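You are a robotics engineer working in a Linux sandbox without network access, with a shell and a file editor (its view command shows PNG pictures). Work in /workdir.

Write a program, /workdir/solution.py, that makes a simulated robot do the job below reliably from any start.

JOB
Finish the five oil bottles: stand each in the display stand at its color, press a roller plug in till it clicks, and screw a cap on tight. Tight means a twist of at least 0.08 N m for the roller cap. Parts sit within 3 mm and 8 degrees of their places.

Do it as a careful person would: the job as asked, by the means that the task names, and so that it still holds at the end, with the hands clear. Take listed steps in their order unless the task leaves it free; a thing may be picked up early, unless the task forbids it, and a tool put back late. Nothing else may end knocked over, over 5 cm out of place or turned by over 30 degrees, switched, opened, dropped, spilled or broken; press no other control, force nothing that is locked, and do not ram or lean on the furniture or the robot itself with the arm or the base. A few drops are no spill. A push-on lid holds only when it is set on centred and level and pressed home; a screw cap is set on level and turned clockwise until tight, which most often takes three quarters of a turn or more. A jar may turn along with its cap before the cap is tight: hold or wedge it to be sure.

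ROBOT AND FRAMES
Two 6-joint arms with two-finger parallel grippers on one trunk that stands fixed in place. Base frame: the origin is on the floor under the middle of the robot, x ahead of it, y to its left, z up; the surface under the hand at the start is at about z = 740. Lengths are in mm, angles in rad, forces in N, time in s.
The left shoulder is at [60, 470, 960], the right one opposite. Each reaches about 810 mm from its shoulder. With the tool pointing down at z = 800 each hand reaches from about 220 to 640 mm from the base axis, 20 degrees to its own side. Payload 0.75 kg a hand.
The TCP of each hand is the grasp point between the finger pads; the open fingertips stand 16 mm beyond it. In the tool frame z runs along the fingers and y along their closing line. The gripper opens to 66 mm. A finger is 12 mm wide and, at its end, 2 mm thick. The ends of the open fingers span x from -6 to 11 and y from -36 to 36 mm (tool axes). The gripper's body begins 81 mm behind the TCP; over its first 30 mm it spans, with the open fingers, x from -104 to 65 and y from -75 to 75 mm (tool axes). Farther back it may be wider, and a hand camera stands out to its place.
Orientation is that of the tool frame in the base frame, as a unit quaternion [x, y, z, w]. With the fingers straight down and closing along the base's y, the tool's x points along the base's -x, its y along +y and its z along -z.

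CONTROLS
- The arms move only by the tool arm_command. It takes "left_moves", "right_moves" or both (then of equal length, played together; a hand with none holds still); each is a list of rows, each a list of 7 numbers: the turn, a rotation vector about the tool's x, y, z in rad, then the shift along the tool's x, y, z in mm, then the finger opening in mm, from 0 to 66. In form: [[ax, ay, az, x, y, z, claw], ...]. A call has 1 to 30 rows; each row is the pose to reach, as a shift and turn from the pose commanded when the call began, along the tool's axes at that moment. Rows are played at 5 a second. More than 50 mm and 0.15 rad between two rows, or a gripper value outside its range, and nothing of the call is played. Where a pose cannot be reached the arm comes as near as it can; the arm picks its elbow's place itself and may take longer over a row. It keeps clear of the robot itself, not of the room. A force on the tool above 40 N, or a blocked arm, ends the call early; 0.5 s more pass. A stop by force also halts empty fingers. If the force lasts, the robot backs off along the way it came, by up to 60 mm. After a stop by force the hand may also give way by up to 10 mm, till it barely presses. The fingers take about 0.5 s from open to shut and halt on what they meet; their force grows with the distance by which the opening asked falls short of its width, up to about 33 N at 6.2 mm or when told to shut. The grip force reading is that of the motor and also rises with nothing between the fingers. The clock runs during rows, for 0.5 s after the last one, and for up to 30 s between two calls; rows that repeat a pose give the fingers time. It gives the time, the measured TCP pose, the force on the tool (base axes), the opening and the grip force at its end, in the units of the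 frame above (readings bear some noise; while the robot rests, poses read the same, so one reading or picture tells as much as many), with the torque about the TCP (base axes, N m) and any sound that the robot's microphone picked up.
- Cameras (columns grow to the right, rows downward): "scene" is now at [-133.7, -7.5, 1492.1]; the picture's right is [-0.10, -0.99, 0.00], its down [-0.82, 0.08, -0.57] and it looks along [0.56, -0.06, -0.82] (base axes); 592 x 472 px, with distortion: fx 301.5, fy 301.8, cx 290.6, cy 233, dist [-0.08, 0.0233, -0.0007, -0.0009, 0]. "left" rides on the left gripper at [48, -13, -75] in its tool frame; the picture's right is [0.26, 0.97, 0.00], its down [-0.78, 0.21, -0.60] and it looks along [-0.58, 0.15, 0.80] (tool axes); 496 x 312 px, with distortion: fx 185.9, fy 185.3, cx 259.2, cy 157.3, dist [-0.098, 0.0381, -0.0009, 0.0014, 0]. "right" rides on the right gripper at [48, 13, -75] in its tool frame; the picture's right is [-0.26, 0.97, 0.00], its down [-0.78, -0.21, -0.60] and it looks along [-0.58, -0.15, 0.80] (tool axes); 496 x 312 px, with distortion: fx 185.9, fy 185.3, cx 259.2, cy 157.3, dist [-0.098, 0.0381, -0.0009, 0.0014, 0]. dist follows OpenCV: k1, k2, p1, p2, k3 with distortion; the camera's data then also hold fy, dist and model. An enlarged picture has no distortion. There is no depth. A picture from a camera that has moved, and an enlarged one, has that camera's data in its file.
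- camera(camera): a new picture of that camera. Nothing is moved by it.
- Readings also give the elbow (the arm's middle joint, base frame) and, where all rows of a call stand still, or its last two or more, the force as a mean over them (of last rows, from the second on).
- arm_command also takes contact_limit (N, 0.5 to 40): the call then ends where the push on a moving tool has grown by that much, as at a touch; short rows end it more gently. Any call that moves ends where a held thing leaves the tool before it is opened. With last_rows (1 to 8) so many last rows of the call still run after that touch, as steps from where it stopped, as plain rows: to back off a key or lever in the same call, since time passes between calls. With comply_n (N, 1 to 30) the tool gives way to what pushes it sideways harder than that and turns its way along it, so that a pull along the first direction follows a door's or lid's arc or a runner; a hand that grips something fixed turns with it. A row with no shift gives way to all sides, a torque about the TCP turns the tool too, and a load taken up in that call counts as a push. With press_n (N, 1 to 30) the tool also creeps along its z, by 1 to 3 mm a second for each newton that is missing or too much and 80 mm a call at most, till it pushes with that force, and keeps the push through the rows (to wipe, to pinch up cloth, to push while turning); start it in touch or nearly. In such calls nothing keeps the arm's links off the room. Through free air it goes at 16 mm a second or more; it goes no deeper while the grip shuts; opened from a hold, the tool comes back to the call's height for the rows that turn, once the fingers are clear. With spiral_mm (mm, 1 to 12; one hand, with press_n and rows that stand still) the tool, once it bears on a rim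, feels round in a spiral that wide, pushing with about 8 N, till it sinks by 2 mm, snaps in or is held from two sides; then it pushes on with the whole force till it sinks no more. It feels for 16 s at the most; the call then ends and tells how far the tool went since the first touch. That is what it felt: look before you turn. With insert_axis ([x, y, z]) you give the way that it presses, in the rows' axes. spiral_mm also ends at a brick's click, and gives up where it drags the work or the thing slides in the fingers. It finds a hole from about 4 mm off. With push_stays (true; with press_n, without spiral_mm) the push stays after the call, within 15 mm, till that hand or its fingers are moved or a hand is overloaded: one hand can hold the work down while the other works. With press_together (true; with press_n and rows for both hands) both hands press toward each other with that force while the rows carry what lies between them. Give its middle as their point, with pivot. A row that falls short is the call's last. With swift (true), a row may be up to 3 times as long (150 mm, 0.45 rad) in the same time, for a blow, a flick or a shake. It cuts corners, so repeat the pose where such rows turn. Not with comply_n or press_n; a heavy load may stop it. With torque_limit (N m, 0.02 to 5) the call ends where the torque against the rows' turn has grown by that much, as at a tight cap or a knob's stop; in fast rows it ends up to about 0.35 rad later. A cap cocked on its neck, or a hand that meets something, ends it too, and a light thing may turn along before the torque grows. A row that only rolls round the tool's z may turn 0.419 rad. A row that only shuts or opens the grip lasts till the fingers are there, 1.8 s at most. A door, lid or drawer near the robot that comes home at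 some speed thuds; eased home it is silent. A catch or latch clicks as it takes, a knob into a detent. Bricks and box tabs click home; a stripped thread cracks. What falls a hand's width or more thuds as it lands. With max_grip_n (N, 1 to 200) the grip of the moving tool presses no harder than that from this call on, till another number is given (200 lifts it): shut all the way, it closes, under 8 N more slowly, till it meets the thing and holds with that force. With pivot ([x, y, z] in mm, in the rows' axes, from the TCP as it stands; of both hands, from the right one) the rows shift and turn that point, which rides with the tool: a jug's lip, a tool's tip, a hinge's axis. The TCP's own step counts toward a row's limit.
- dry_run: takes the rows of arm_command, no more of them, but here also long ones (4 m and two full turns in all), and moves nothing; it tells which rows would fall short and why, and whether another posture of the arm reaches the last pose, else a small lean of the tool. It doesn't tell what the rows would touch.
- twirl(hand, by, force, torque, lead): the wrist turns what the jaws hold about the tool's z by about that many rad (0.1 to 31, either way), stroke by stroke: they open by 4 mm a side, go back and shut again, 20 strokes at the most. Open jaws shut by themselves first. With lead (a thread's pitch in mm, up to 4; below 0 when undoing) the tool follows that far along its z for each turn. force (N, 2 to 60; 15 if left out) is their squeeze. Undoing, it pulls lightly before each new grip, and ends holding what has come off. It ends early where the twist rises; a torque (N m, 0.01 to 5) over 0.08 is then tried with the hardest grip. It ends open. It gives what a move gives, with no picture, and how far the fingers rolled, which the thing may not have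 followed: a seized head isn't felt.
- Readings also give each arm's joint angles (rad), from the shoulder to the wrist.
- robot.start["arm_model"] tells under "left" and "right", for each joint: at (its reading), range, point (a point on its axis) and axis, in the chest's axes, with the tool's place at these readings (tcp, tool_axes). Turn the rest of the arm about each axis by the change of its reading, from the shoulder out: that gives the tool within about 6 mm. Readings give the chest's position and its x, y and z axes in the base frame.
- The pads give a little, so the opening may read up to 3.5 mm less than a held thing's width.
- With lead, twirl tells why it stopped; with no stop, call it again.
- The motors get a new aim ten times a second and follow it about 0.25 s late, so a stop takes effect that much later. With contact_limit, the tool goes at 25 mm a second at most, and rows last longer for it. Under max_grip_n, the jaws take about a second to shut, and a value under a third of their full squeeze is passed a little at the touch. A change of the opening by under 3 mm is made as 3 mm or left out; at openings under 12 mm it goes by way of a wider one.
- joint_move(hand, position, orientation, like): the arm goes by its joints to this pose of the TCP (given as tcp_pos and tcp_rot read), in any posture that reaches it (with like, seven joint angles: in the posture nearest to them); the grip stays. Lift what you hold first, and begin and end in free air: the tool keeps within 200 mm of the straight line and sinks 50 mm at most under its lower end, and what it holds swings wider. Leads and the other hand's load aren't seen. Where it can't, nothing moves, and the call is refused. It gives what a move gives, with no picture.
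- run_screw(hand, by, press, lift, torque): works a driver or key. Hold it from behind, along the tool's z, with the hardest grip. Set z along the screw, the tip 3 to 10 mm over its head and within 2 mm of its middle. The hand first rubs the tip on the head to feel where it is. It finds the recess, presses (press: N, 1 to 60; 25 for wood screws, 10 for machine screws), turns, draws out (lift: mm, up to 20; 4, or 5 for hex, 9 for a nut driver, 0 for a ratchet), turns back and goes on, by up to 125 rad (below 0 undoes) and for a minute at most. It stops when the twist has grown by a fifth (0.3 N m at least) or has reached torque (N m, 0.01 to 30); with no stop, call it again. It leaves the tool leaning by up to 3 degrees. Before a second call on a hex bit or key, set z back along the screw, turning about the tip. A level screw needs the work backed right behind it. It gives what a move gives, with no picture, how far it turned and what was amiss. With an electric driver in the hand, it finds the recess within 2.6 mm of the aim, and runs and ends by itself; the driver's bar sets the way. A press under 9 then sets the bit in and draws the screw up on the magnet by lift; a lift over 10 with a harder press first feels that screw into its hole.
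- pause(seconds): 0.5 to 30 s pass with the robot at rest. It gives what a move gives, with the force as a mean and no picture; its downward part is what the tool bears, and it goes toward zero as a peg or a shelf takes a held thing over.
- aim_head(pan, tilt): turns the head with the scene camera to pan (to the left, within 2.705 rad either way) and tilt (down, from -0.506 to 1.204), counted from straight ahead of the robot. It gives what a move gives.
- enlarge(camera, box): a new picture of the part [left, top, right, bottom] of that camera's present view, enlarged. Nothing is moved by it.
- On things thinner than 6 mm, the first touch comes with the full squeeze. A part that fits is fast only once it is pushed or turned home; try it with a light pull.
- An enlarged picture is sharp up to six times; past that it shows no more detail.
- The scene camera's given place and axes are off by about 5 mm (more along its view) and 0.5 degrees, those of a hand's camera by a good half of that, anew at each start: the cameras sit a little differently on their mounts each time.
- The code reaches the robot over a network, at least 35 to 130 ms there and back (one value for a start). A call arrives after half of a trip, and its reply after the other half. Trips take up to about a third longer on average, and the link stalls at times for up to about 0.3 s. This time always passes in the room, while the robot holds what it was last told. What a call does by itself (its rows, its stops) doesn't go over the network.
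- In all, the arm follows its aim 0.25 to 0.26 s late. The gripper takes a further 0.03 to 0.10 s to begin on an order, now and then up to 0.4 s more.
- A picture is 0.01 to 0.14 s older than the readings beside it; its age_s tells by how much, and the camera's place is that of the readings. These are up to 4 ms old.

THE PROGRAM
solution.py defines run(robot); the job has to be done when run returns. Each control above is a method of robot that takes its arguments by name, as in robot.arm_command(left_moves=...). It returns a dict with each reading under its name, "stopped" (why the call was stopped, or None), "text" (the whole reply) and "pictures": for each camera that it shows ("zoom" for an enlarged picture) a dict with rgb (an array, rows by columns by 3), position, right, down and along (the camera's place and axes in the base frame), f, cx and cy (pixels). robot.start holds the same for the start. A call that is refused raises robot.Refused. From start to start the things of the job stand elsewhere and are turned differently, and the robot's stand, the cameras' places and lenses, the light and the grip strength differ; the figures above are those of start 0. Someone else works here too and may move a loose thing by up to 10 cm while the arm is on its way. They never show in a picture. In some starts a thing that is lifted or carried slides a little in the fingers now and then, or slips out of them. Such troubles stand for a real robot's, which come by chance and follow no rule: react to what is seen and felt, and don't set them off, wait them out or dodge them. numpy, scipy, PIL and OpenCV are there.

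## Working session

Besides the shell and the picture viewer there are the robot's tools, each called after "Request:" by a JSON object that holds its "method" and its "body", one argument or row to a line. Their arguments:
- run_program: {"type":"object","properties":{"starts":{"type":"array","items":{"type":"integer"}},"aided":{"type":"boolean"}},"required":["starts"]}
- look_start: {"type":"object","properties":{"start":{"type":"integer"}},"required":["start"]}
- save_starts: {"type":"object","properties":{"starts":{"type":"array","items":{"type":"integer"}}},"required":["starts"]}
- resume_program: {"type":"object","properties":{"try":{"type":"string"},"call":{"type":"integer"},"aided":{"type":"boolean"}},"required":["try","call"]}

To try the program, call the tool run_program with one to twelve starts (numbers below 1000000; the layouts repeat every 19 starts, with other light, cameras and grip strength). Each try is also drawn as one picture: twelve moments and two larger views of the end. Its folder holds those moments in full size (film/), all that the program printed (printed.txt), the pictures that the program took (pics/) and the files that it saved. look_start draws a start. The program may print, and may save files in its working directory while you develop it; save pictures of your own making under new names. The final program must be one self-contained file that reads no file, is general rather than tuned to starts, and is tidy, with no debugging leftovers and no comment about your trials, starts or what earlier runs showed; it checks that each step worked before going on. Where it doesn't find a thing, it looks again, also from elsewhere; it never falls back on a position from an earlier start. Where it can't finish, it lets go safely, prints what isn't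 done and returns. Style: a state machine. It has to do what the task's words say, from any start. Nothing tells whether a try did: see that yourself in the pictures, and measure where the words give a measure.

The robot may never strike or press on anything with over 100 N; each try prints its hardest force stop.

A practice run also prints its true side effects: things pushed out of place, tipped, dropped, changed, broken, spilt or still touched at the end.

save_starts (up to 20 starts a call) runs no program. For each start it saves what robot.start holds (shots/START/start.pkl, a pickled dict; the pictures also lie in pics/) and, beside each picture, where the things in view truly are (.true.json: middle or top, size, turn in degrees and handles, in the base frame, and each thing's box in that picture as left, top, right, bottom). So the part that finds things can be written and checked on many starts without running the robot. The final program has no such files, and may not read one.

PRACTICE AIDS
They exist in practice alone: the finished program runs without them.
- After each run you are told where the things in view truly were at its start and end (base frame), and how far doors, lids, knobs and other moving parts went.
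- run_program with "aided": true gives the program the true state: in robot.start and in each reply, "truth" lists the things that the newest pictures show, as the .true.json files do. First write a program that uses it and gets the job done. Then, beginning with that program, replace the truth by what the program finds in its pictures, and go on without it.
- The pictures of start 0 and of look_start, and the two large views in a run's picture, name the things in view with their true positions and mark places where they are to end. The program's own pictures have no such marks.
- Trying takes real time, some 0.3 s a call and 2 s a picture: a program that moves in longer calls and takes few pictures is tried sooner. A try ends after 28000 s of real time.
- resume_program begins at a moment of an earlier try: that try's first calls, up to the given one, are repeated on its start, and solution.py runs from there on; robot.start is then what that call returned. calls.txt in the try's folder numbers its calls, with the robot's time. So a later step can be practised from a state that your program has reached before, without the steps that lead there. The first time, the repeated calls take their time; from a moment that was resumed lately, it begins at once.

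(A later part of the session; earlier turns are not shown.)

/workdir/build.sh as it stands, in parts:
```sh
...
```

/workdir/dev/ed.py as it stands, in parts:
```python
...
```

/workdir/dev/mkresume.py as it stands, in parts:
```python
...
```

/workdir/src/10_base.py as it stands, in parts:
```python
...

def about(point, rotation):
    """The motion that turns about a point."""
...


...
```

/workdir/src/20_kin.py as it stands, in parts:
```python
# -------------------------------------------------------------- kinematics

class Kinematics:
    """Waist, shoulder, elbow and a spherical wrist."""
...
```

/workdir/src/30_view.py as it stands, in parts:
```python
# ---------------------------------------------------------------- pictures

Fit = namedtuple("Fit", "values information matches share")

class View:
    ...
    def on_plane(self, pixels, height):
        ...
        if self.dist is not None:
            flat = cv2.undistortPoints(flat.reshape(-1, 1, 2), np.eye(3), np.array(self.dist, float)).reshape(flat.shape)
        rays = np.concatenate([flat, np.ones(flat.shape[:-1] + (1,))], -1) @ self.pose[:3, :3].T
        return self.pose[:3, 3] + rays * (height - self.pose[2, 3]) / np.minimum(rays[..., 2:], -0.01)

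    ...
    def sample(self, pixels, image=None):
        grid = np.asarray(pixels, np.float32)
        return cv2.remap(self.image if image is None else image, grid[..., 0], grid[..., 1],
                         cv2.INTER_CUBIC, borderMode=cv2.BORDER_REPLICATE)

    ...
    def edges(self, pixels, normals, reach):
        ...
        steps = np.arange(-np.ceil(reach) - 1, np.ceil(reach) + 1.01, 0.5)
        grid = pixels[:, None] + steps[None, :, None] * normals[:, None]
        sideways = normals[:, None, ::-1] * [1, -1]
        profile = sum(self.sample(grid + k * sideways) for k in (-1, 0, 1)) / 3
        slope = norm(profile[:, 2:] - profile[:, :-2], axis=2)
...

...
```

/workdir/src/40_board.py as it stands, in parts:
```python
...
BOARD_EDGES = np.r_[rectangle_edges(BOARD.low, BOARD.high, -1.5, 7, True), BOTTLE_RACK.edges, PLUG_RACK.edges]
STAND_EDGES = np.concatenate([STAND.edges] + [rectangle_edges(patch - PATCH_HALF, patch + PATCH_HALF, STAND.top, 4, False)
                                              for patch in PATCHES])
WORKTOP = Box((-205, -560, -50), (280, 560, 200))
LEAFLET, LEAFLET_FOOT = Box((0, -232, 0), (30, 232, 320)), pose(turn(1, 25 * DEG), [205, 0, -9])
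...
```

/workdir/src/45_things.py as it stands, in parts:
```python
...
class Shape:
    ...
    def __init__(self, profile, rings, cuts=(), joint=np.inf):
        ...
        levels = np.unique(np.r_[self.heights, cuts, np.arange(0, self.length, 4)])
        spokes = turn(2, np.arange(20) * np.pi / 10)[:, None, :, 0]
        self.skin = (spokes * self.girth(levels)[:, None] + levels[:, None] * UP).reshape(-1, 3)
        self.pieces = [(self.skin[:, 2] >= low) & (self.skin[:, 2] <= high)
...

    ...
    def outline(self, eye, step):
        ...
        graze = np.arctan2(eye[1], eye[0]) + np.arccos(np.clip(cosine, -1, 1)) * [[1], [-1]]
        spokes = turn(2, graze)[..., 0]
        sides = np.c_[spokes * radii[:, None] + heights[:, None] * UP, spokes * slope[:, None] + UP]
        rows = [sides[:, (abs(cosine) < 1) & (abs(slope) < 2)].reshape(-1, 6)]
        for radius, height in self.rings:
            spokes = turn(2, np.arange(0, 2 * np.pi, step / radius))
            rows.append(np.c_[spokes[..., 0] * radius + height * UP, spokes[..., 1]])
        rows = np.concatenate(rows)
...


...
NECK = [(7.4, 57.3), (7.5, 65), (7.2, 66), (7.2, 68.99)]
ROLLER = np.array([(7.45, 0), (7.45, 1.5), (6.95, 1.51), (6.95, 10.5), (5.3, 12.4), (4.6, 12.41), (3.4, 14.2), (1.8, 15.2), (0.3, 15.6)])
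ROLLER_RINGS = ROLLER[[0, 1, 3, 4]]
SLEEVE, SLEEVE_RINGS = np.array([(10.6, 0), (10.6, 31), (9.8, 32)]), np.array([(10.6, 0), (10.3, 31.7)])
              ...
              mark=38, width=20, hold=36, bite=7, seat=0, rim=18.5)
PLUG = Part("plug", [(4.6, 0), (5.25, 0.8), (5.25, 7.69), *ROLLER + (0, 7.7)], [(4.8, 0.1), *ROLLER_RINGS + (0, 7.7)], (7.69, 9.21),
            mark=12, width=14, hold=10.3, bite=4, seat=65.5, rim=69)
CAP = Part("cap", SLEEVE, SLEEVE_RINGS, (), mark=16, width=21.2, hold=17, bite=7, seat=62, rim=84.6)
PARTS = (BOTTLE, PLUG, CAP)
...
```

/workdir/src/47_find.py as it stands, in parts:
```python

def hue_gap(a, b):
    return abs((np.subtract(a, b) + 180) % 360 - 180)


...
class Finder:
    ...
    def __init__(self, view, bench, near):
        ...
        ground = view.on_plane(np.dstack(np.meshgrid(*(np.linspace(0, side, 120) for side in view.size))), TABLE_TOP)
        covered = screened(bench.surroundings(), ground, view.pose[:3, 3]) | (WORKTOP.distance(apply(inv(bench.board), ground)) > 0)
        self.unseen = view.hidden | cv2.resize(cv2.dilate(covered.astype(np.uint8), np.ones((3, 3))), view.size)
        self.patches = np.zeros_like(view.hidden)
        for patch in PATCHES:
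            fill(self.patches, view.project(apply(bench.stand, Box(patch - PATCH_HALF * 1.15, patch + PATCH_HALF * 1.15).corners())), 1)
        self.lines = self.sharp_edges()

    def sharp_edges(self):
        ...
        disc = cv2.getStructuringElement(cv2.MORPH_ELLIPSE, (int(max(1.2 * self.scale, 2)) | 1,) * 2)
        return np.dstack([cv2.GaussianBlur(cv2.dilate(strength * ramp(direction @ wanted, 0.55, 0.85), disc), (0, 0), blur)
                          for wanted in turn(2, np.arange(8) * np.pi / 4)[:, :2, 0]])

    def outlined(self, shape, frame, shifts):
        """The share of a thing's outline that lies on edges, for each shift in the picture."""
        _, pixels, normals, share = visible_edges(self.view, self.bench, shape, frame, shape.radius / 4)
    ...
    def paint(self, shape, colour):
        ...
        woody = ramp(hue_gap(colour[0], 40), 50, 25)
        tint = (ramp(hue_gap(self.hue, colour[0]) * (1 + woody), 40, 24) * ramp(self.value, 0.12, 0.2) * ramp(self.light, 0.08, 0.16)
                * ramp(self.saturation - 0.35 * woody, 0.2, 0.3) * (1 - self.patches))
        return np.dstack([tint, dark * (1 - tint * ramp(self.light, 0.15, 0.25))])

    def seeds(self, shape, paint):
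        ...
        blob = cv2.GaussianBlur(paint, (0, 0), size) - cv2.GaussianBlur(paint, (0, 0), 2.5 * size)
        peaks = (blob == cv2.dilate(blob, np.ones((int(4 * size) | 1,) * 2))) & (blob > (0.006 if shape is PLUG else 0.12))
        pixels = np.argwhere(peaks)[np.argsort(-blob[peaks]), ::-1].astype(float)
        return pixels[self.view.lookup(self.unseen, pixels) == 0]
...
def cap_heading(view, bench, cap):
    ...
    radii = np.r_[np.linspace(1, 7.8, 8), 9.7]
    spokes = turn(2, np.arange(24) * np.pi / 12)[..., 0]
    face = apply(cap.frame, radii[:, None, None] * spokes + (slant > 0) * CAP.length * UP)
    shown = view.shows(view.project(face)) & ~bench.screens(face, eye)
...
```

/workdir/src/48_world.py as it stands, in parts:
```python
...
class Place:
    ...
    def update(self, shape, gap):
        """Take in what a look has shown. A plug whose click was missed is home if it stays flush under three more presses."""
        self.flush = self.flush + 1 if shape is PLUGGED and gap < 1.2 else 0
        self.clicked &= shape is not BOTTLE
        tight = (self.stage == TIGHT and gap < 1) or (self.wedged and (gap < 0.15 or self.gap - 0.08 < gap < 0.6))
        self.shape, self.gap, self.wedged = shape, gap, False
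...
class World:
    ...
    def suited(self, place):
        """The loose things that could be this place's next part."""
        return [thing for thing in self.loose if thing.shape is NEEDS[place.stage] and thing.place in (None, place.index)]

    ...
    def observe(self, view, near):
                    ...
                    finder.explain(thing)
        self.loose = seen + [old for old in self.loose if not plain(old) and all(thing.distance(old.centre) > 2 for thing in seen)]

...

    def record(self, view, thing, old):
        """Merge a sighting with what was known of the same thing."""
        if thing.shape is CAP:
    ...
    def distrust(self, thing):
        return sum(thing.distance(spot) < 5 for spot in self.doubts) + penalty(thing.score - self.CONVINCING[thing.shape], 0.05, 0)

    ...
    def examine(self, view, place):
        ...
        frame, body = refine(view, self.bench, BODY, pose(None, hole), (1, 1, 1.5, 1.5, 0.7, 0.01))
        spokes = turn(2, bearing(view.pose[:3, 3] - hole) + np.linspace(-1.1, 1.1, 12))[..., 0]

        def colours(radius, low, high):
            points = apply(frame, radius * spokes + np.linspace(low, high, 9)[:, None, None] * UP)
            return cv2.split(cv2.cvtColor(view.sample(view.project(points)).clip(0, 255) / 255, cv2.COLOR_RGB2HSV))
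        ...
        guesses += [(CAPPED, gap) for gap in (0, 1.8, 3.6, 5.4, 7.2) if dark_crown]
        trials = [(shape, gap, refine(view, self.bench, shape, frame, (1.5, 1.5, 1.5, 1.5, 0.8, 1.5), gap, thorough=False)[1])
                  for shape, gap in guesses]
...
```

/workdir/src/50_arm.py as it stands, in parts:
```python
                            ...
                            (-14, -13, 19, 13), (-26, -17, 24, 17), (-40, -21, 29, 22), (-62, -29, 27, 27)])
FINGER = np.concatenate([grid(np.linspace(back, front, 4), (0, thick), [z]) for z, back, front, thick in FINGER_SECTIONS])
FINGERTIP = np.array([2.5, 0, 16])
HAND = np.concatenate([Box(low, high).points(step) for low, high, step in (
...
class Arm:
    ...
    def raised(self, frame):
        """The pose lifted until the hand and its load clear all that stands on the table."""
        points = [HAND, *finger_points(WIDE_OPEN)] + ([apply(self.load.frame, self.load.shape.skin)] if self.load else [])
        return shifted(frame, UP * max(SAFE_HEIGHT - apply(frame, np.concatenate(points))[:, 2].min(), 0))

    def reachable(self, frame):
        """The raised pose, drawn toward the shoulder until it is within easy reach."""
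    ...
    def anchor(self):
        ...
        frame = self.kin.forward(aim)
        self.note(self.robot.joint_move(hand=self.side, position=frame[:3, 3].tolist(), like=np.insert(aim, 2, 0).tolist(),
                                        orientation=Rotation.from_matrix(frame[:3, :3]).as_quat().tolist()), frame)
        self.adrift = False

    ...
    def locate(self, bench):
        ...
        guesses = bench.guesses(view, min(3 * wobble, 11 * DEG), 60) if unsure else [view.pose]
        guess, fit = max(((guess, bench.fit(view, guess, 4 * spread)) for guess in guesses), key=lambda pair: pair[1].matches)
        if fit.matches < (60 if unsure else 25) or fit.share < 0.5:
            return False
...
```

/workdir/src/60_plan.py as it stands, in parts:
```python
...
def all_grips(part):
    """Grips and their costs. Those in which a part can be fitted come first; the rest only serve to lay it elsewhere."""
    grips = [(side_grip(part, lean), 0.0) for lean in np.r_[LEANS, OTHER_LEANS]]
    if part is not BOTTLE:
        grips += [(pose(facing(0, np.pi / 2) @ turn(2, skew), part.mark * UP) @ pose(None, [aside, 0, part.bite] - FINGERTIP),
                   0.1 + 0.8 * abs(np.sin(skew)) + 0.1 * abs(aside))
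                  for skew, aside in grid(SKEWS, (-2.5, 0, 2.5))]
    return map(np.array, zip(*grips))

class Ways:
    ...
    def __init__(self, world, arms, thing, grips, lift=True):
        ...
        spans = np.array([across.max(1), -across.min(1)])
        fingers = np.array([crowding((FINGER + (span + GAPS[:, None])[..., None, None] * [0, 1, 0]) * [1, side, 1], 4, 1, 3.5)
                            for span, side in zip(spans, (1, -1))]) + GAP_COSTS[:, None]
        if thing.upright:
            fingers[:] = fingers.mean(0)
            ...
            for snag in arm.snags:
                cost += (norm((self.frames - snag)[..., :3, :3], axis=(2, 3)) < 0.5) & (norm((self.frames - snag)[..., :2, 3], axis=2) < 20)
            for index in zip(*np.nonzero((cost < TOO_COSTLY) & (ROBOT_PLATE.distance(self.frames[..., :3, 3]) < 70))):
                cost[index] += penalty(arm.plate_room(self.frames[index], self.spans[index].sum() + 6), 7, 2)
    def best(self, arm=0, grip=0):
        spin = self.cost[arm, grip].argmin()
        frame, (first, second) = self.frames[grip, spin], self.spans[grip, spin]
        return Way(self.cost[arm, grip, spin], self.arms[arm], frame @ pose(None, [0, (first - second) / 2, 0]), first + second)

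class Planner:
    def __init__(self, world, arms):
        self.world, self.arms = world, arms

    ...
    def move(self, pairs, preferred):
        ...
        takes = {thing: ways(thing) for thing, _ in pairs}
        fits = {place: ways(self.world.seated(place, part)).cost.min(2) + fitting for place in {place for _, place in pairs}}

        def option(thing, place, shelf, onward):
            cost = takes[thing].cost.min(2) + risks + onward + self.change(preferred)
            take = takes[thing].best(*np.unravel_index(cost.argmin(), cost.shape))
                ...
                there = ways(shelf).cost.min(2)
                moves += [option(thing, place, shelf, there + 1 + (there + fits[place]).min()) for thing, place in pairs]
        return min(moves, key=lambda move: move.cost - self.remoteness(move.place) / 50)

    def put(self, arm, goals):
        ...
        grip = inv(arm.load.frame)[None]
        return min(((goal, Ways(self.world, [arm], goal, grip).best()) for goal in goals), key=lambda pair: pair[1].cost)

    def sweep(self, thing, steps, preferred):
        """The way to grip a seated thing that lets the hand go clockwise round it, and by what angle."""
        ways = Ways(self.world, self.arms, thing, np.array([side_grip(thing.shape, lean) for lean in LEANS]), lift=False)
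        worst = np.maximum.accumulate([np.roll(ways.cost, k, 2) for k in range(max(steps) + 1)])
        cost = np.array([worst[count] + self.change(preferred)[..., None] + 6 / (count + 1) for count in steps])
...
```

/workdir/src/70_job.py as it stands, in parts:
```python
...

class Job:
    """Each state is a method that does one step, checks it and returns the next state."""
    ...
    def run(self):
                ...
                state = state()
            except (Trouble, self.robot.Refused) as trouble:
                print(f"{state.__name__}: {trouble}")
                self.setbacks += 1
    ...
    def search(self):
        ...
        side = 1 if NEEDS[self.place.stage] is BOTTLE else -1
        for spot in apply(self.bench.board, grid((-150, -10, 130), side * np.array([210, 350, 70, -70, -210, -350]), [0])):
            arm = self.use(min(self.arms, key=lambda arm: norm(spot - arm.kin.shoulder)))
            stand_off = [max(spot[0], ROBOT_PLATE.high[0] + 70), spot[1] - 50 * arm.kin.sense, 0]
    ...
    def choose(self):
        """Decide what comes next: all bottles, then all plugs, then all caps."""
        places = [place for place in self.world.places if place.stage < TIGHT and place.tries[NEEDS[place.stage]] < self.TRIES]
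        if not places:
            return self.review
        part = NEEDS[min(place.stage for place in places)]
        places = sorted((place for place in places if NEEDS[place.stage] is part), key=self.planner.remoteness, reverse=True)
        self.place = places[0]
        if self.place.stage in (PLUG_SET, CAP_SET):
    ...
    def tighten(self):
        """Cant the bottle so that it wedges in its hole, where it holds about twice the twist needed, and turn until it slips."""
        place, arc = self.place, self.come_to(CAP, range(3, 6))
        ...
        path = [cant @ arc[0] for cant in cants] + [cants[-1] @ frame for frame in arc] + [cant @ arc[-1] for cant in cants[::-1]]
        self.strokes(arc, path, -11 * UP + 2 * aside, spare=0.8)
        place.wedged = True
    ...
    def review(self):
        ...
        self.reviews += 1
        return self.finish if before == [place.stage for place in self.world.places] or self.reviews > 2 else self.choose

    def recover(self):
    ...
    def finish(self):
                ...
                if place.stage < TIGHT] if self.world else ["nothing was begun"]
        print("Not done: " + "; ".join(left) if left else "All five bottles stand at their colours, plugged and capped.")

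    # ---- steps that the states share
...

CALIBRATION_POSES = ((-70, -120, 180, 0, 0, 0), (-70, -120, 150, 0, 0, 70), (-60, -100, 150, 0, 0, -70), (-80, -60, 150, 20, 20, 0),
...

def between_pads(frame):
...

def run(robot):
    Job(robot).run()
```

```bash
cd /workdir && cat > /tmp/e1.py <<'EOF'
exec(open('/workdir/dev/ed.py').read())
sub('20','# -------------------------------------------------------------- kinematics','\n\n# -------------------------------------------------------------- kinematics')
sub('30','# ---------------------------------------------------------------- pictures','\n\n# ---------------------------------------------------------------- pictures')
sub('30','''            flat = cv2.undistortPoints(flat.reshape(-1, 1, 2), np.eye(3), np.array(self.dist, float)).reshape(flat.shape)
''','''            straight = cv2.undistortPoints(flat.reshape(-1, 1, 2), np.eye(3), np.array(self.dist, float))
            flat = straight.reshape(flat.shape)
''')
sub('30','''        grid = np.asarray(pixels, np.float32)
        return cv2.remap(self.image if image is None else image, grid[..., 0], grid[..., 1],''','''        pixels = np.asarray(pixels, np.float32)
        return cv2.remap(self.image if image is None else image, pixels[..., 0], pixels[..., 1],''')
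sub('30','grid = pixels[:, None] + steps','across = pixels[:, None] + steps')
sub('30','self.sample(grid + k * sideways)','self.sample(across + k * sideways)')
between('40','STAND_EDGES = np.concatenate','WORKTOP =','''PATCH_EDGES = [rectangle_edges(patch - PATCH_HALF, patch + PATCH_HALF, STAND.top, 4, False) for patch in PATCHES]
STAND_EDGES = np.concatenate([STAND.edges, *PATCH_EDGES])
''')
sub('45','''(5.3, 12.4), (4.6, 12.41)''','''(5.3, 12.4),
                   (4.6, 12.41)''')
sub('45','''*ROLLER + (0, 7.7)], [(4.8, 0.1), *ROLLER_RINGS + (0, 7.7)], (7.69, 9.21),
''','''*ROLLER + (0, 7.7)],
            [(4.8, 0.1), *ROLLER_RINGS + (0, 7.7)], (7.69, 9.21),
''')
sub('47','''

def hue_gap(a, b):''','''

# ---------------------------------------------------- finding loose things

def hue_gap(a, b):''')
between('47','        covered = screened(bench.surroundings()','        self.unseen =','''        covered = screened(bench.surroundings(), ground, view.pose[:3, 3])
        covered |= WORKTOP.distance(apply(inv(bench.board), ground)) > 0
''')
between('47','            fill(self.patches, view.project(apply(bench.stand, Box(','        self.lines =','''            corners = Box(patch - PATCH_HALF * 1.15, patch + PATCH_HALF * 1.15).corners()
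            fill(self.patches, view.project(apply(bench.stand, corners)), 1)
''')
between('47','        return np.dstack([cv2.GaussianBlur(cv2.dilate(strength','\n    def outlined','''        lines = [strength * ramp(direction @ wanted, 0.55, 0.85) for wanted in spokes(8)[:, :2]]
        return np.dstack([cv2.GaussianBlur(cv2.dilate(line, disc), (0, 0), blur) for line in lines])
''')
between('47','        tint = (ramp(hue_gap','        return np.dstack([tint,','''        tint = (ramp(hue_gap(self.hue, colour[0]) * (1 + woody), 40, 24) * ramp(self.value, 0.12, 0.2)
                * ramp(self.light, 0.08, 0.16) * ramp(self.saturation - 0.35 * woody, 0.2, 0.3) * (1 - self.patches))
''')
sub('47','''        peaks = (blob == cv2.dilate(blob, np.ones((int(4 * size) | 1,) * 2))) & (blob > (0.006 if shape is PLUG else 0.12))
''','''        peaks = blob == cv2.dilate(blob, np.ones((int(4 * size) | 1,) * 2))
        peaks &= blob > (0.006 if shape is PLUG else 0.12)
''')
sub('47','''    spokes = turn(2, np.arange(24) * np.pi / 12)[..., 0]
    face = apply(cap.frame, radii[:, None, None] * spokes + ''','''    face = apply(cap.frame, radii[:, None, None] * spokes(24) + ''')
sub('10','''def about(point, rotation):''','''def spokes(count):
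    """Level unit vectors, evenly spaced round a circle."""
    return turn(2, np.arange(count) * 2 * np.pi / count)[..., 0]


def about(point, rotation):''')
sub('45','''        spokes = turn(2, np.arange(20) * np.pi / 10)[:, None, :, 0]
        self.skin = (spokes * self.girth''','''        self.skin = (spokes(20)[:, None] * self.girth''')
sub('45','''        spokes = turn(2, graze)[..., 0]
        sides = np.c_[spokes * radii[:, None] + heights[:, None] * UP, spokes * slope[:, None] + UP]''','''        outward = turn(2, graze)[..., 0]
        sides = np.c_[outward * radii[:, None] + heights[:, None] * UP, outward * slope[:, None] + UP]''')
sub('45','''            spokes = turn(2, np.arange(0, 2 * np.pi, step / radius))
            rows.append(np.c_[spokes[..., 0] * radius + height * UP, spokes[..., 1]])''','''            turns = turn(2, np.arange(0, 2 * np.pi, step / radius))
            rows.append(np.c_[turns[..., 0] * radius + height * UP, turns[..., 1]])''')
sub('48','''        spokes = turn(2, bearing(view.pose''','''        front = turn(2, bearing(view.pose''')
sub('48','radius * spokes + np','radius * front + np')
sub('48','''"""Take in what a look has shown. A plug whose click was missed is home if it stays flush under three more presses."""''',
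 '''"""Take in what a look has shown.

        A plug whose click was missed is home if it stays flush under three more presses.
        """''')
sub('48','''        return [thing for thing in self.loose if thing.shape is NEEDS[place.stage] and thing.place in (None, place.index)]''',
'''        part = NEEDS[place.stage]
        return [thing for thing in self.loose if thing.shape is part and thing.place in (None, place.index)]''')
between('48','        self.loose = seen + [old','\n    def record','''        unseen = [old for old in self.loose if not plain(old) and all(new.distance(old.centre) > 2 for new in seen)]
        self.loose = seen + unseen

    def candidates(self, finder, part):
        wanted = [(place.index, place.colour) for place in self.places if place.stage == EMPTY]
        for index, colour in wanted if part is BOTTLE else [(None, None)]:
            known = [old for old in self.loose if old.shape is part and old.place == index]
            for thing in finder.find(part, colour, known):
                if thing.score > self.CONVINCING[part] - 0.08:
                    thing.place = index
                    thing.score = (thing.score + self.measure(finder.view, thing, thorough=False)) / 2
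                    yield thing
''')
sub('48','''        return sum(thing.distance(spot) < 5 for spot in self.doubts) + penalty(thing.score - self.CONVINCING[thing.shape], 0.05, 0)''',
'''        letdowns = sum(thing.distance(spot) < 5 for spot in self.doubts)
        return letdowns + penalty(thing.score - self.CONVINCING[thing.shape], 0.05, 0)''')
sub('48','''        trials = [(shape, gap, refine(view, self.bench, shape, frame, (1.5, 1.5, 1.5, 1.5, 0.8, 1.5), gap, thorough=False)[1])''',
'''        spread = (1.5, 1.5, 1.5, 1.5, 0.8, 1.5)
        trials = [(shape, gap, refine(view, self.bench, shape, frame, spread, gap, thorough=False)[1])''')
sub('50','''(0, thick), [z]) for z, back''','''(0, thick), [z])
                         for z, back''')
sub('50','''        points = [HAND, *finger_points(WIDE_OPEN)] + ([apply(self.load.frame, self.load.shape.skin)] if self.load else [])
''','''        points = [HAND, *finger_points(WIDE_OPEN)]
        if self.load:
            points.append(apply(self.load.frame, self.load.shape.skin))
''')
between('50','        self.note(self.robot.joint_move(','        self.adrift = False','''        reply = self.robot.joint_move(hand=self.side, position=frame[:3, 3].tolist(),
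                                      orientation=Rotation.from_matrix(frame[:3, :3]).as_quat().tolist(),
                                      like=np.insert(aim, 2, 0).tolist())
        self.note(reply, frame)
''')
sub('50','''        guess, fit = max(((guess, bench.fit(view, guess, 4 * spread)) for guess in guesses), key=lambda pair: pair[1].matches)
''','''        fits = [(guess, bench.fit(view, guess, 4 * spread)) for guess in guesses]
        guess, fit = max(fits, key=lambda pair: pair[1].matches)
''')
sub('60','''"""Grips and their costs. Those in which a part can be fitted come first; the rest only serve to lay it elsewhere."""''',
 '''"""Grips and their costs. Those in which a part can be fitted come first; the rest serve to lay it elsewhere."""''')
between('60','        grips += [(pose(facing(0, np.pi / 2)','    return map(','''        for skew, aside in grid(SKEWS, (-2.5, 0, 2.5)):
            across = pose(facing(0, np.pi / 2) @ turn(2, skew), part.mark * UP)
            grips.append((across @ pose(None, [aside, 0, part.bite] - FINGERTIP),
                          0.1 + 0.8 * abs(np.sin(skew)) + 0.1 * abs(aside)))
''')
between('60','        fingers = np.array([crowding(','        if thing.upright:','''        opened = FINGER + (spans[:, None] + GAPS[:, None])[..., None, None] * [0, 1, 0]
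        fingers = np.array([crowding(finger * [1, side, 1], 4, 1, 3.5) for finger, side in zip(opened, (1, -1))])
        fingers += GAP_COSTS[:, None]
''')
between('60','                cost += (norm((self.frames - snag)','            for index in zip','''                apart = self.frames - snag
                cost += (norm(apart[..., :3, :3], axis=(2, 3)) < 0.5) & (norm(apart[..., :2, 3], axis=2) < 20)
''')
between('60','        frame, (first, second) =','\n\nclass Planner','''        first, second = self.spans[grip, spin]
        frame = self.frames[grip, spin] @ pose(None, [0, (first - second) / 2, 0])
        return Way(self.cost[arm, grip, spin], self.arms[arm], frame, first + second)
''')
between('60','        fits = {place: ways(','\n        def option','''        places = {place for _, place in pairs}
        fits = {place: ways(self.world.seated(place, part)).cost.min(2) + fitting for place in places}
''')
sub('60','''(there + fits[place]).min()) for thing, place in pairs]''','''(there + fits[place]).min())
                          for thing, place in pairs]''')
between('60','        return min(((goal, Ways(','\n    def sweep','''        options = [(goal, Ways(self.world, [arm], goal, grip).best()) for goal in goals]
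        return min(options, key=lambda pair: pair[1].cost)
''')
sub('60','''        ways = Ways(self.world, self.arms, thing, np.array([side_grip(thing.shape, lean) for lean in LEANS]), lift=False)
''','''        grips = np.array([side_grip(thing.shape, lean) for lean in LEANS])
        ways = Ways(self.world, self.arms, thing, grips, lift=False)
''')
# job
s=open('/workdir/src/70_job.py').read()
i=s.index('CALIBRATION_POSES = (('); j=s.index('def run(robot):')
tail=s[i:j]; s=s[:i]+s[j:]
bp=tail[tail.index('def between_pads'):]
s=s.replace('class Job:','''# Hand poses over the board for the right arm (x, y, z, heading, lean, roll), mirrored for the left.
CALIBRATION_POSES = ((-70, -120, 180, 0, 0, 0), (-70, -120, 150, 0, 0, 70), (-60, -100, 150, 0, 0, -70),
                     (-80, -60, 150, 20, 20, 0), (-90, -60, 150, 70, 25, 0), (-100, -200, 140, 60, 15, 0),
                     (-60, -40, 130, 40, 35, 0))
# Where a part is tried in turn, ahead of and beside its seat as the hand sees it.
INSERT_OFFSETS = ((-0.3, 0), (-1.5, 0), (0, 0), (-2.7, 0), (1.2, 0), (-1, 1.3), (-1, -1.3), (-3.8, 0))


'''+bp+'class Job:')
open('/workdir/src/70_job.py','w').write(s)
sub('70','''        for spot in apply(self.bench.board, grid((-150, -10, 130), side * np.array([210, 350, 70, -70, -210, -350]), [0])):
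''','''        spots = grid((-150, -10, 130), side * np.array([210, 350, 70, -70, -210, -350]), [0])
        for spot in apply(self.bench.board, spots):
''')
sub('70','''        places = [place for place in self.world.places if place.stage < TIGHT and place.tries''','''        places = [place for place in self.world.places
                  if place.stage < TIGHT and place.tries''')
sub('70','''        places = sorted((place for place in places if NEEDS[place.stage] is part), key=self.planner.remoteness, reverse=True)
''','''        places = [place for place in places if NEEDS[place.stage] is part]
        places.sort(key=self.planner.remoteness, reverse=True)
''')
between('70','        """Cant the bottle so','        self.strokes(arc, path, -11','''        """Cant the bottle so that it wedges in its hole, and turn the cap until the bottle slips.

        Wedged, it holds about twice the twist needed. The cant nudges the stand, so it points to the stand's own place.
        """
        place, arc = self.place, self.come_to(CAP, range(3, 6))
        aside = arc[len(arc) // 2][:3, 1]
        if aside @ apply(self.bench.stand - self.bench.board, STAND.holes[place.index]) > 0:
            aside = -aside
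        hinge = np.cross(UP, aside) * DEG
        foot, head = self.world.bottle(place).at(np.array([BOTTLE.rim / 2, CAPPED.length - 7]))
        cants = [about(foot, tilt(7 * share * hinge)) @ about(head, tilt(5 * share * hinge))
                 for share in np.linspace(0, 1, 5)]
        path = [*(cants @ arc[0]), *(cants[-1] @ arc), *(cants[::-1] @ arc[-1])]
''')
sub('70','''        return self.finish if before == [place.stage for place in self.world.places] or self.reviews > 2 else self.choose
''','''        unchanged = before == [place.stage for place in self.world.places]
        return self.finish if unchanged or self.reviews > 2 else self.choose
''')
sub('70','''        print("Not done: " + "; ".join(left) if left else "All five bottles stand at their colours, plugged and capped.")
''','''        if left:
            print("Not done: " + "; ".join(left))
        else:
            print("All five bottles stand at their colours, plugged and capped.")
''')
sub('70','''            except (Trouble, self.robot.Refused) as trouble:
                print(f"{state.__name__}''','''            except (Trouble, self.robot.Refused, np.linalg.LinAlgError, cv2.error) as trouble:
                print(f"{state.__name__}''')
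EOF
python3 /tmp/e1.py && ./build.sh final && awk 'length>120{print FILENAME":"FNR": "$0}' src/*.py; grep -n "TIGHTEN" runs/036_start90/out.txt runs/036_start85/out.txt runs/036_start88/out.txt; grep -A3 "TIGHTEN" runs/036_start*/out.txt | grep " by " | awk '{print $4}' | sort | uniq -c
```

```text
1859 solution.py
runs/036_start90/out.txt:214: 473 TIGHTEN t963 
runs/036_start90/out.txt:239: 543 TIGHTEN t1166 
runs/036_start90/out.txt:263: 606 TIGHTEN t1344 
runs/036_start90/out.txt:287: 663 TIGHTEN t1510 
runs/036_start90/out.txt:319: 729 TIGHTEN t1704 
runs/036_start85/out.txt:310: 637 TIGHTEN t1246 
runs/036_start85/out.txt:348: 710 TIGHTEN t1464 
runs/036_start85/out.txt:372: 760 TIGHTEN t1610 
runs/036_start85/out.txt:404: 833 TIGHTEN t1814 
runs/036_start85/out.txt:422: 860 TIGHTEN t1879 
runs/036_start85/out.txt:454: 927 TIGHTEN t2089 
runs/036_start88/out.txt:241: 437 TIGHTEN t998 
runs/036_start88/out.txt:279: 503 TIGHTEN t1204 
runs/036_start88/out.txt:303: 553 TIGHTEN t1343 
runs/036_start88/out.txt:327: 608 TIGHTEN t1506 
runs/036_start88/out.txt:360: 677 TIGHTEN t1702 
     13 left
     46 right
```

```bash
cd /workdir && python3 dev/mkresume.py runs/036_start90 tighten 543; ls dev
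```

```text
1984 solution.py
call 543 121746
a_loc.py
b_bundle.py
c_err.py
cal1.py
caldata.py
e1.py
e10.py
e11.py
e12.py
e13.py
e2.py
e3.py
e4.py
e5.py
e6.py
e7.py
e8.py
e9.py
ed.py
env.py
exp.py
kin0.py
lib0.py
log.py
mkresume.py
t_calls.py
t_cand.py
t_cand2.py
t_depth.py
t_err.py
t_ex.py
t_ex2.py
t_ex3.py
t_exerr.py
t_find.py
t_fit.py
t_follow.py
t_hue.py
t_lag.py
t_lag2.py
t_moved.py
t_noise.py
t_noise2.py
t_noise3.py
t_obs.py
t_oor.py
t_pics.py
t_plan.py
t_prof.py
t_rows.py
t_seek.py
t_show.py
t_stat.py
trace.py
track0.py
x_torque.py
```

Request:
{"method": "resume_program", "body": {
  "try": "036_start90",
  "call": 543,
  "aided": true
}}

```text
start 90: the program ran to its end; ended at 1805 s after 232 calls; force stops 0; side effects: none; picture: runs/037_start90/film.png
truly, at the start (base frame, mm): lavender blend bottle middle [423.0, 75.0, 783.0], turned 24.0 degrees; mint blend bottle middle [480.0, 251.0, 783.0], turned -81.0 degrees; rose blend bottle middle [420.0, -27.0, 783.0], turned -114.0 degrees; lemon blend bottle middle [383.0, 151.0, 774.0], turned 166.0 degrees; juniper blend bottle middle [424.0, 112.0, 783.0], turned 104.0 degrees; roller plug middle [463.0, -99.0, 756.0], turned -51.0 degrees; roller cap middle [537.0, -235.0, 765.0], turned 0.0 degrees; roller plug middle [372.0, -156.0, 747.0], turned 112.0 degrees; roller cap middle [498.0, -283.0, 759.0], turned 132.0 degrees; roller plug middle [409.0, -237.0, 756.0], turned 67.0 degrees; roller cap middle [525.0, -414.0, 750.0], turned -157.0 degrees; roller plug middle [403.0, -269.0, 756.0], turned 1.0 degrees; roller cap middle [607.0, -235.0, 765.0], turned 0.0 degrees; roller plug middle [359.0, -339.0, 747.0], turned -168.0 degrees; roller cap middle [599.0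, -274.0, 759.0], turned 50.0 degrees; bottling board middle [537.0, -60.0, 752.0], turned -90.0 degrees
truly, at the end (base frame, mm): lavender blend bottle middle [575.0, 31.0, 791.0], turned -46.0 degrees; mint blend bottle middle [571.0, -16.0, 791.0], turned 26.0 degrees; rose blend bottle middle [565.0, -62.0, 791.0], turned 119.0 degrees; lemon blend bottle middle [560.0, -109.0, 791.0], turned -1.0 degrees; juniper blend bottle middle [555.0, -156.0, 791.0], turned -19.0 degrees; roller plug middle [555.0, -156.0, 830.0], turned 41.0 degrees; roller cap middle [571.0, -16.0, 829.0], turned -167.0 degrees; roller plug middle [560.0, -109.0, 830.0], turned 52.0 degrees; roller cap middle [560.0, -109.0, 829.0], turned 67.0 degrees; roller plug middle [565.0, -62.0, 830.0], turned 23.0 degrees; roller cap middle [575.0, 31.0, 829.0], turned -9.0 degrees; roller cap middle [565.0, -62.0, 829.0], turned -84.0 degrees; roller cap middle [555.0, -156.0, 829.0], turned 44.0 degrees
check: the stand is not where it was
All five bottles stand at their colours, plugged and capped.
```

```bash
cd /workdir && grep -E "TIGHTEN|SCREW|examine| by |TROUBLE|INSERT" runs/037_start90/out.txt | sed 's/  */ /g' | cut -c1-190; echo; sed -n '195,330p' runs/036_start90/out.txt | grep -E "TIGHTEN|SCREW|examine| by |TROUBLE" | sed 's/  */ /g' | cut -c1-190 | head -30
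```

```text
 0 TIGHTEN t0 
 7 by left lean 40 cost 1.1 open 35
 9 TROUBLE the stand is not where it was
 16 examine 4 stage 5 gap -0.1 bottle [ -0.1 1.3 791.0] t0 cap [ -0.1 1.3 829.0] t0 plug [ -0.1 1.3 830.0] t0 stand [564.0 -58.0 763.0] t0 rel 37
 39 INSERT t1269 
 48 examine 2 stage 4 gap 5.2 bottle [ -0.9 -0.0 791.0] t0 plug [ 0.1 -0.0 830.0] t0 cap [ -0.9 -0.0 835.0] t0 stand [564.0 -59.0 763.0] t0 rel 157
 48 SCREW t1279 
 70 by right lean 40 cost 0.9 open 35
 73 examine 2 stage 4 gap 0.1 bottle [ -0.5 0.1 791.0] t0 plug [ -0.5 0.1 830.0] t0 cap [ -0.5 0.1 830.0] t0 stand [562.0 -59.0 763.0] t0 rel -171
 73 SCREW t1376 
 73 by right lean 40 cost 0.9 open 35
 73 TIGHTEN t1376 
 81 by right lean 32 cost 1.0 open 35
 84 examine 2 stage 5 gap -0.1 bottle [ -0.4 -0.4 791.0] t0 plug [ -0.4 -0.4 830.0] t0 cap [ -0.4 -0.4 829.0] t0 stand [562.0 -59.0 763.0] t0 rel 157
 103 INSERT t1446 
 114 examine 1 stage 4 gap 5.2 bottle [ -0.1 -0.4 791.0] t0 plug [ -0.1 -0.4 830.0] t1 cap [ -0.1 -0.4 835.0] t0 stand [560.0 -60.0 763.0] t0 rel 70
 114 SCREW t1463 
 132 by right lean 32 cost 0.6 open 35
 135 examine 1 stage 4 gap -0.0 bottle [ -0.4 -0.2 791.0] t0 plug [ -0.4 -0.2 830.0] t0 cap [ -0.4 -0.2 830.0] t0 stand [558.0 -60.0 763.0] t0 rel 90
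 135 SCREW t1553 
 135 by right lean 32 cost 0.6 open 35
 135 TIGHTEN t1553 
 143 by right lean 24 cost 1.0 open 35
 146 examine 1 stage 5 gap -0.2 bottle [ -0.2 0.1 791.0] t0 plug [ -0.2 0.1 830.0] t0 cap [ -0.2 0.1 829.0] t0 stand [559.0 -61.0 763.0] t0 rel 68
 172 INSERT t1647 
 183 examine 0 stage 4 gap 5.2 bottle [ -0.1 -0.3 791.0] t0 plug [ -0.1 -0.3 830.0] t0 cap [ -0.1 -0.3 835.0] t0 stand [558.0 -61.0 763.0] t0 rel 64
 183 SCREW t1663 
 201 by right lean 24 cost 0.5 open 35
 204 examine 0 stage 4 gap 0.0 bottle [ -0.7 -0.0 791.0] t0 plug [ -0.7 -0.0 830.0] t0 cap [ -0.7 -0.0 830.0] t0 stand [557.0 -61.0 763.0] t0 rel 85
 204 SCREW t1752 
 204 by right lean 24 cost 0.5 open 35
 204 TIGHTEN t1752 
 212 by right lean 12 cost 1.0 open 35
 215 examine 0 stage 5 gap -0.1 bottle [ 0.2 -0.6 791.0] t0 plug [ 0.2 -0.6 830.0] t0 cap [ 0.2 -0.6 829.0] t0 stand [557.0 -61.0 763.0] t0 rel 63
 218 examine 0 stage 5 gap -0.1 bottle [ 0.2 -0.6 791.0] t0 plug [ 0.2 -0.6 830.0] t0 cap [ 0.2 -0.6 829.0] t0 stand [557.0 -61.0 763.0] t0 rel 63
 221 examine 1 stage 5 gap -0.1 bottle [ -0.1 -0.1 791.0] t0 plug [ -0.1 -0.1 830.0] t0 cap [ -0.1 -0.1 829.0] t0 stand [557.0 -61.0 763.0] t0 rel 68
 224 examine 2 stage 5 gap -0.1 bottle [ -0.1 0.1 791.0] t0 plug [ -0.1 0.1 830.0] t0 cap [ -0.1 0.1 829.0] t0 stand [557.0 -61.0 763.0] t0 rel 157
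 227 examine 3 stage 5 gap -0.1 bottle [ 0.7 -0.4 791.0] t0 cap [ 0.7 -0.4 829.0] t0 plug [ 0.7 -0.4 830.0] t0 stand [557.0 -61.0 763.0] t0 rel 167
 230 examine 4 stage 5 gap -0.1 bottle [ -0.5 0.0 791.0] t0 cap [ -0.5 0.0 829.0] t0 plug [ -0.5 0.0 830.0] t0 stand [557.0 -61.0 763.0] t0 rel 37

 408 examine 3 stage 4 gap 5.3 bottle [ -0.4 -0.3 791.0] t0 cap [ -0.4 -0.3 835.0] t0 plug [ -0.4 -0.3 830.0] t2 stand [575.0 -60.0 763.0] t0 rel 167
 408 SCREW t788 
 470 by right lean 40 cost 1.4 open 35
 473 examine 3 stage 4 gap 0.1 bottle [ -0.2 0.6 791.0] t0 cap [ -0.2 0.6 829.0] t0 plug [ -0.2 0.6 830.0] t1 stand [572.0 -61.0 763.0] t0 rel -179
 473 SCREW t963 
 473 by right lean 40 cost 1.4 open 35
 473 TIGHTEN t963 
 480 by right lean 40 cost 1.3 open 35
 483 examine 3 stage 5 gap -0.0 bottle [ -0.3 -0.1 791.0] t0 cap [ -0.3 -0.1 829.0] t0 plug [ -0.3 -0.1 830.0] t1 stand [572.0 -61.0 763.0] t0 rel 167
 508 examine 4 stage 4 gap 5.4 bottle [ -0.2 0.4 791.0] t0 cap [ -0.2 0.4 835.0] t0 plug [ -0.2 0.4 830.0] t0 stand [571.0 -61.0 763.0] t0 rel 37
 508 SCREW t1034 
 540 by left lean 40 cost 1.2 open 35
 543 examine 4 stage 4 gap 0.1 bottle [ -0.0 0.5 791.0] t0 cap [ -0.0 0.5 830.0] t0 plug [ -0.0 0.5 830.0] t0 stand [571.0 -61.0 763.0] t0 rel 54
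 543 SCREW t1166 
 543 by left lean 40 cost 1.2 open 35
 543 TIGHTEN t1166 
 550 by left lean 40 cost 1.1 open 35
 553 examine 4 stage 5 gap -0.1 bottle [ 0.1 1.0 791.0] t0 cap [ 0.1 1.0 829.0] t0 plug [ 0.1 1.0 830.0] t0 stand [570.0 -61.0 763.0] t0 rel 37
 577 examine 2 stage 4 gap 5.2 bottle [ -0.3 -0.3 791.0] t0 plug [ -0.3 0.7 830.0] t0 cap [ -0.3 -0.3 835.0] t0 stand [569.0 -61.0 763.0] t0 rel 153
 577 SCREW t1241 
 603 by right lean 40 cost 0.9 open 35
 606 examine 2 stage 4 gap 0.2 bottle [ -0.3 0.2 791.0] t0 plug [ -0.3 0.2 830.0] t0 cap [ -0.3 0.2 830.0] t0 stand [567.0 -62.0 763.0] t0 rel -170
 606 SCREW t1344 
 606 by right lean 40 cost 0.9 open 35
 606 TIGHTEN t1344 
 614 by right lean 32 cost 1.1 open 35
 617 examine 2 stage 5 gap -0.1 bottle [ -0.2 0.2 791.0] t0 plug [ -0.2 0.2 830.0] t0 cap [ -0.2 0.2 829.0] t0 stand [567.0 -61.0 763.0] t0 rel 152
 640 examine 1 stage 4 gap 5.2 bottle [ -0.9 0.0 791.0] t0 plug [ 0.1 0.0 830.0] t1 cap [ -0.9 0.0 835.0] t0 stand [567.0 -61.0 763.0] t0 rel 74
 640 SCREW t1416 
 660 by right lean 32 cost 0.6 open 35
```

```bash
cd /workdir && cat > /tmp/e2.py <<'EOF'
exec(open('/workdir/dev/ed.py').read())
between('70','        """Cant the bottle so','        hinge = ','''        """Cant the bottle so that it wedges in its hole, and turn the cap until the bottle slips.

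        A wedged bottle holds about twice the twist that is needed.
        """
        place, arc = self.place, self.come_to(CAP, range(3, 6))
        aside = arc[len(arc) // 2][:3, 1] * self.arm.kin.sense
''')
EOF
python3 /tmp/e2.py && ./build.sh final && python3 -c "
import solution as s, numpy as np
print(s.STAND_EDGES.shape, [a.shape for a in s.all_grips(s.PLUG)])"
```

```text
1857 solution.py
(314, 7) [(43, 4, 4), (43,)]
```

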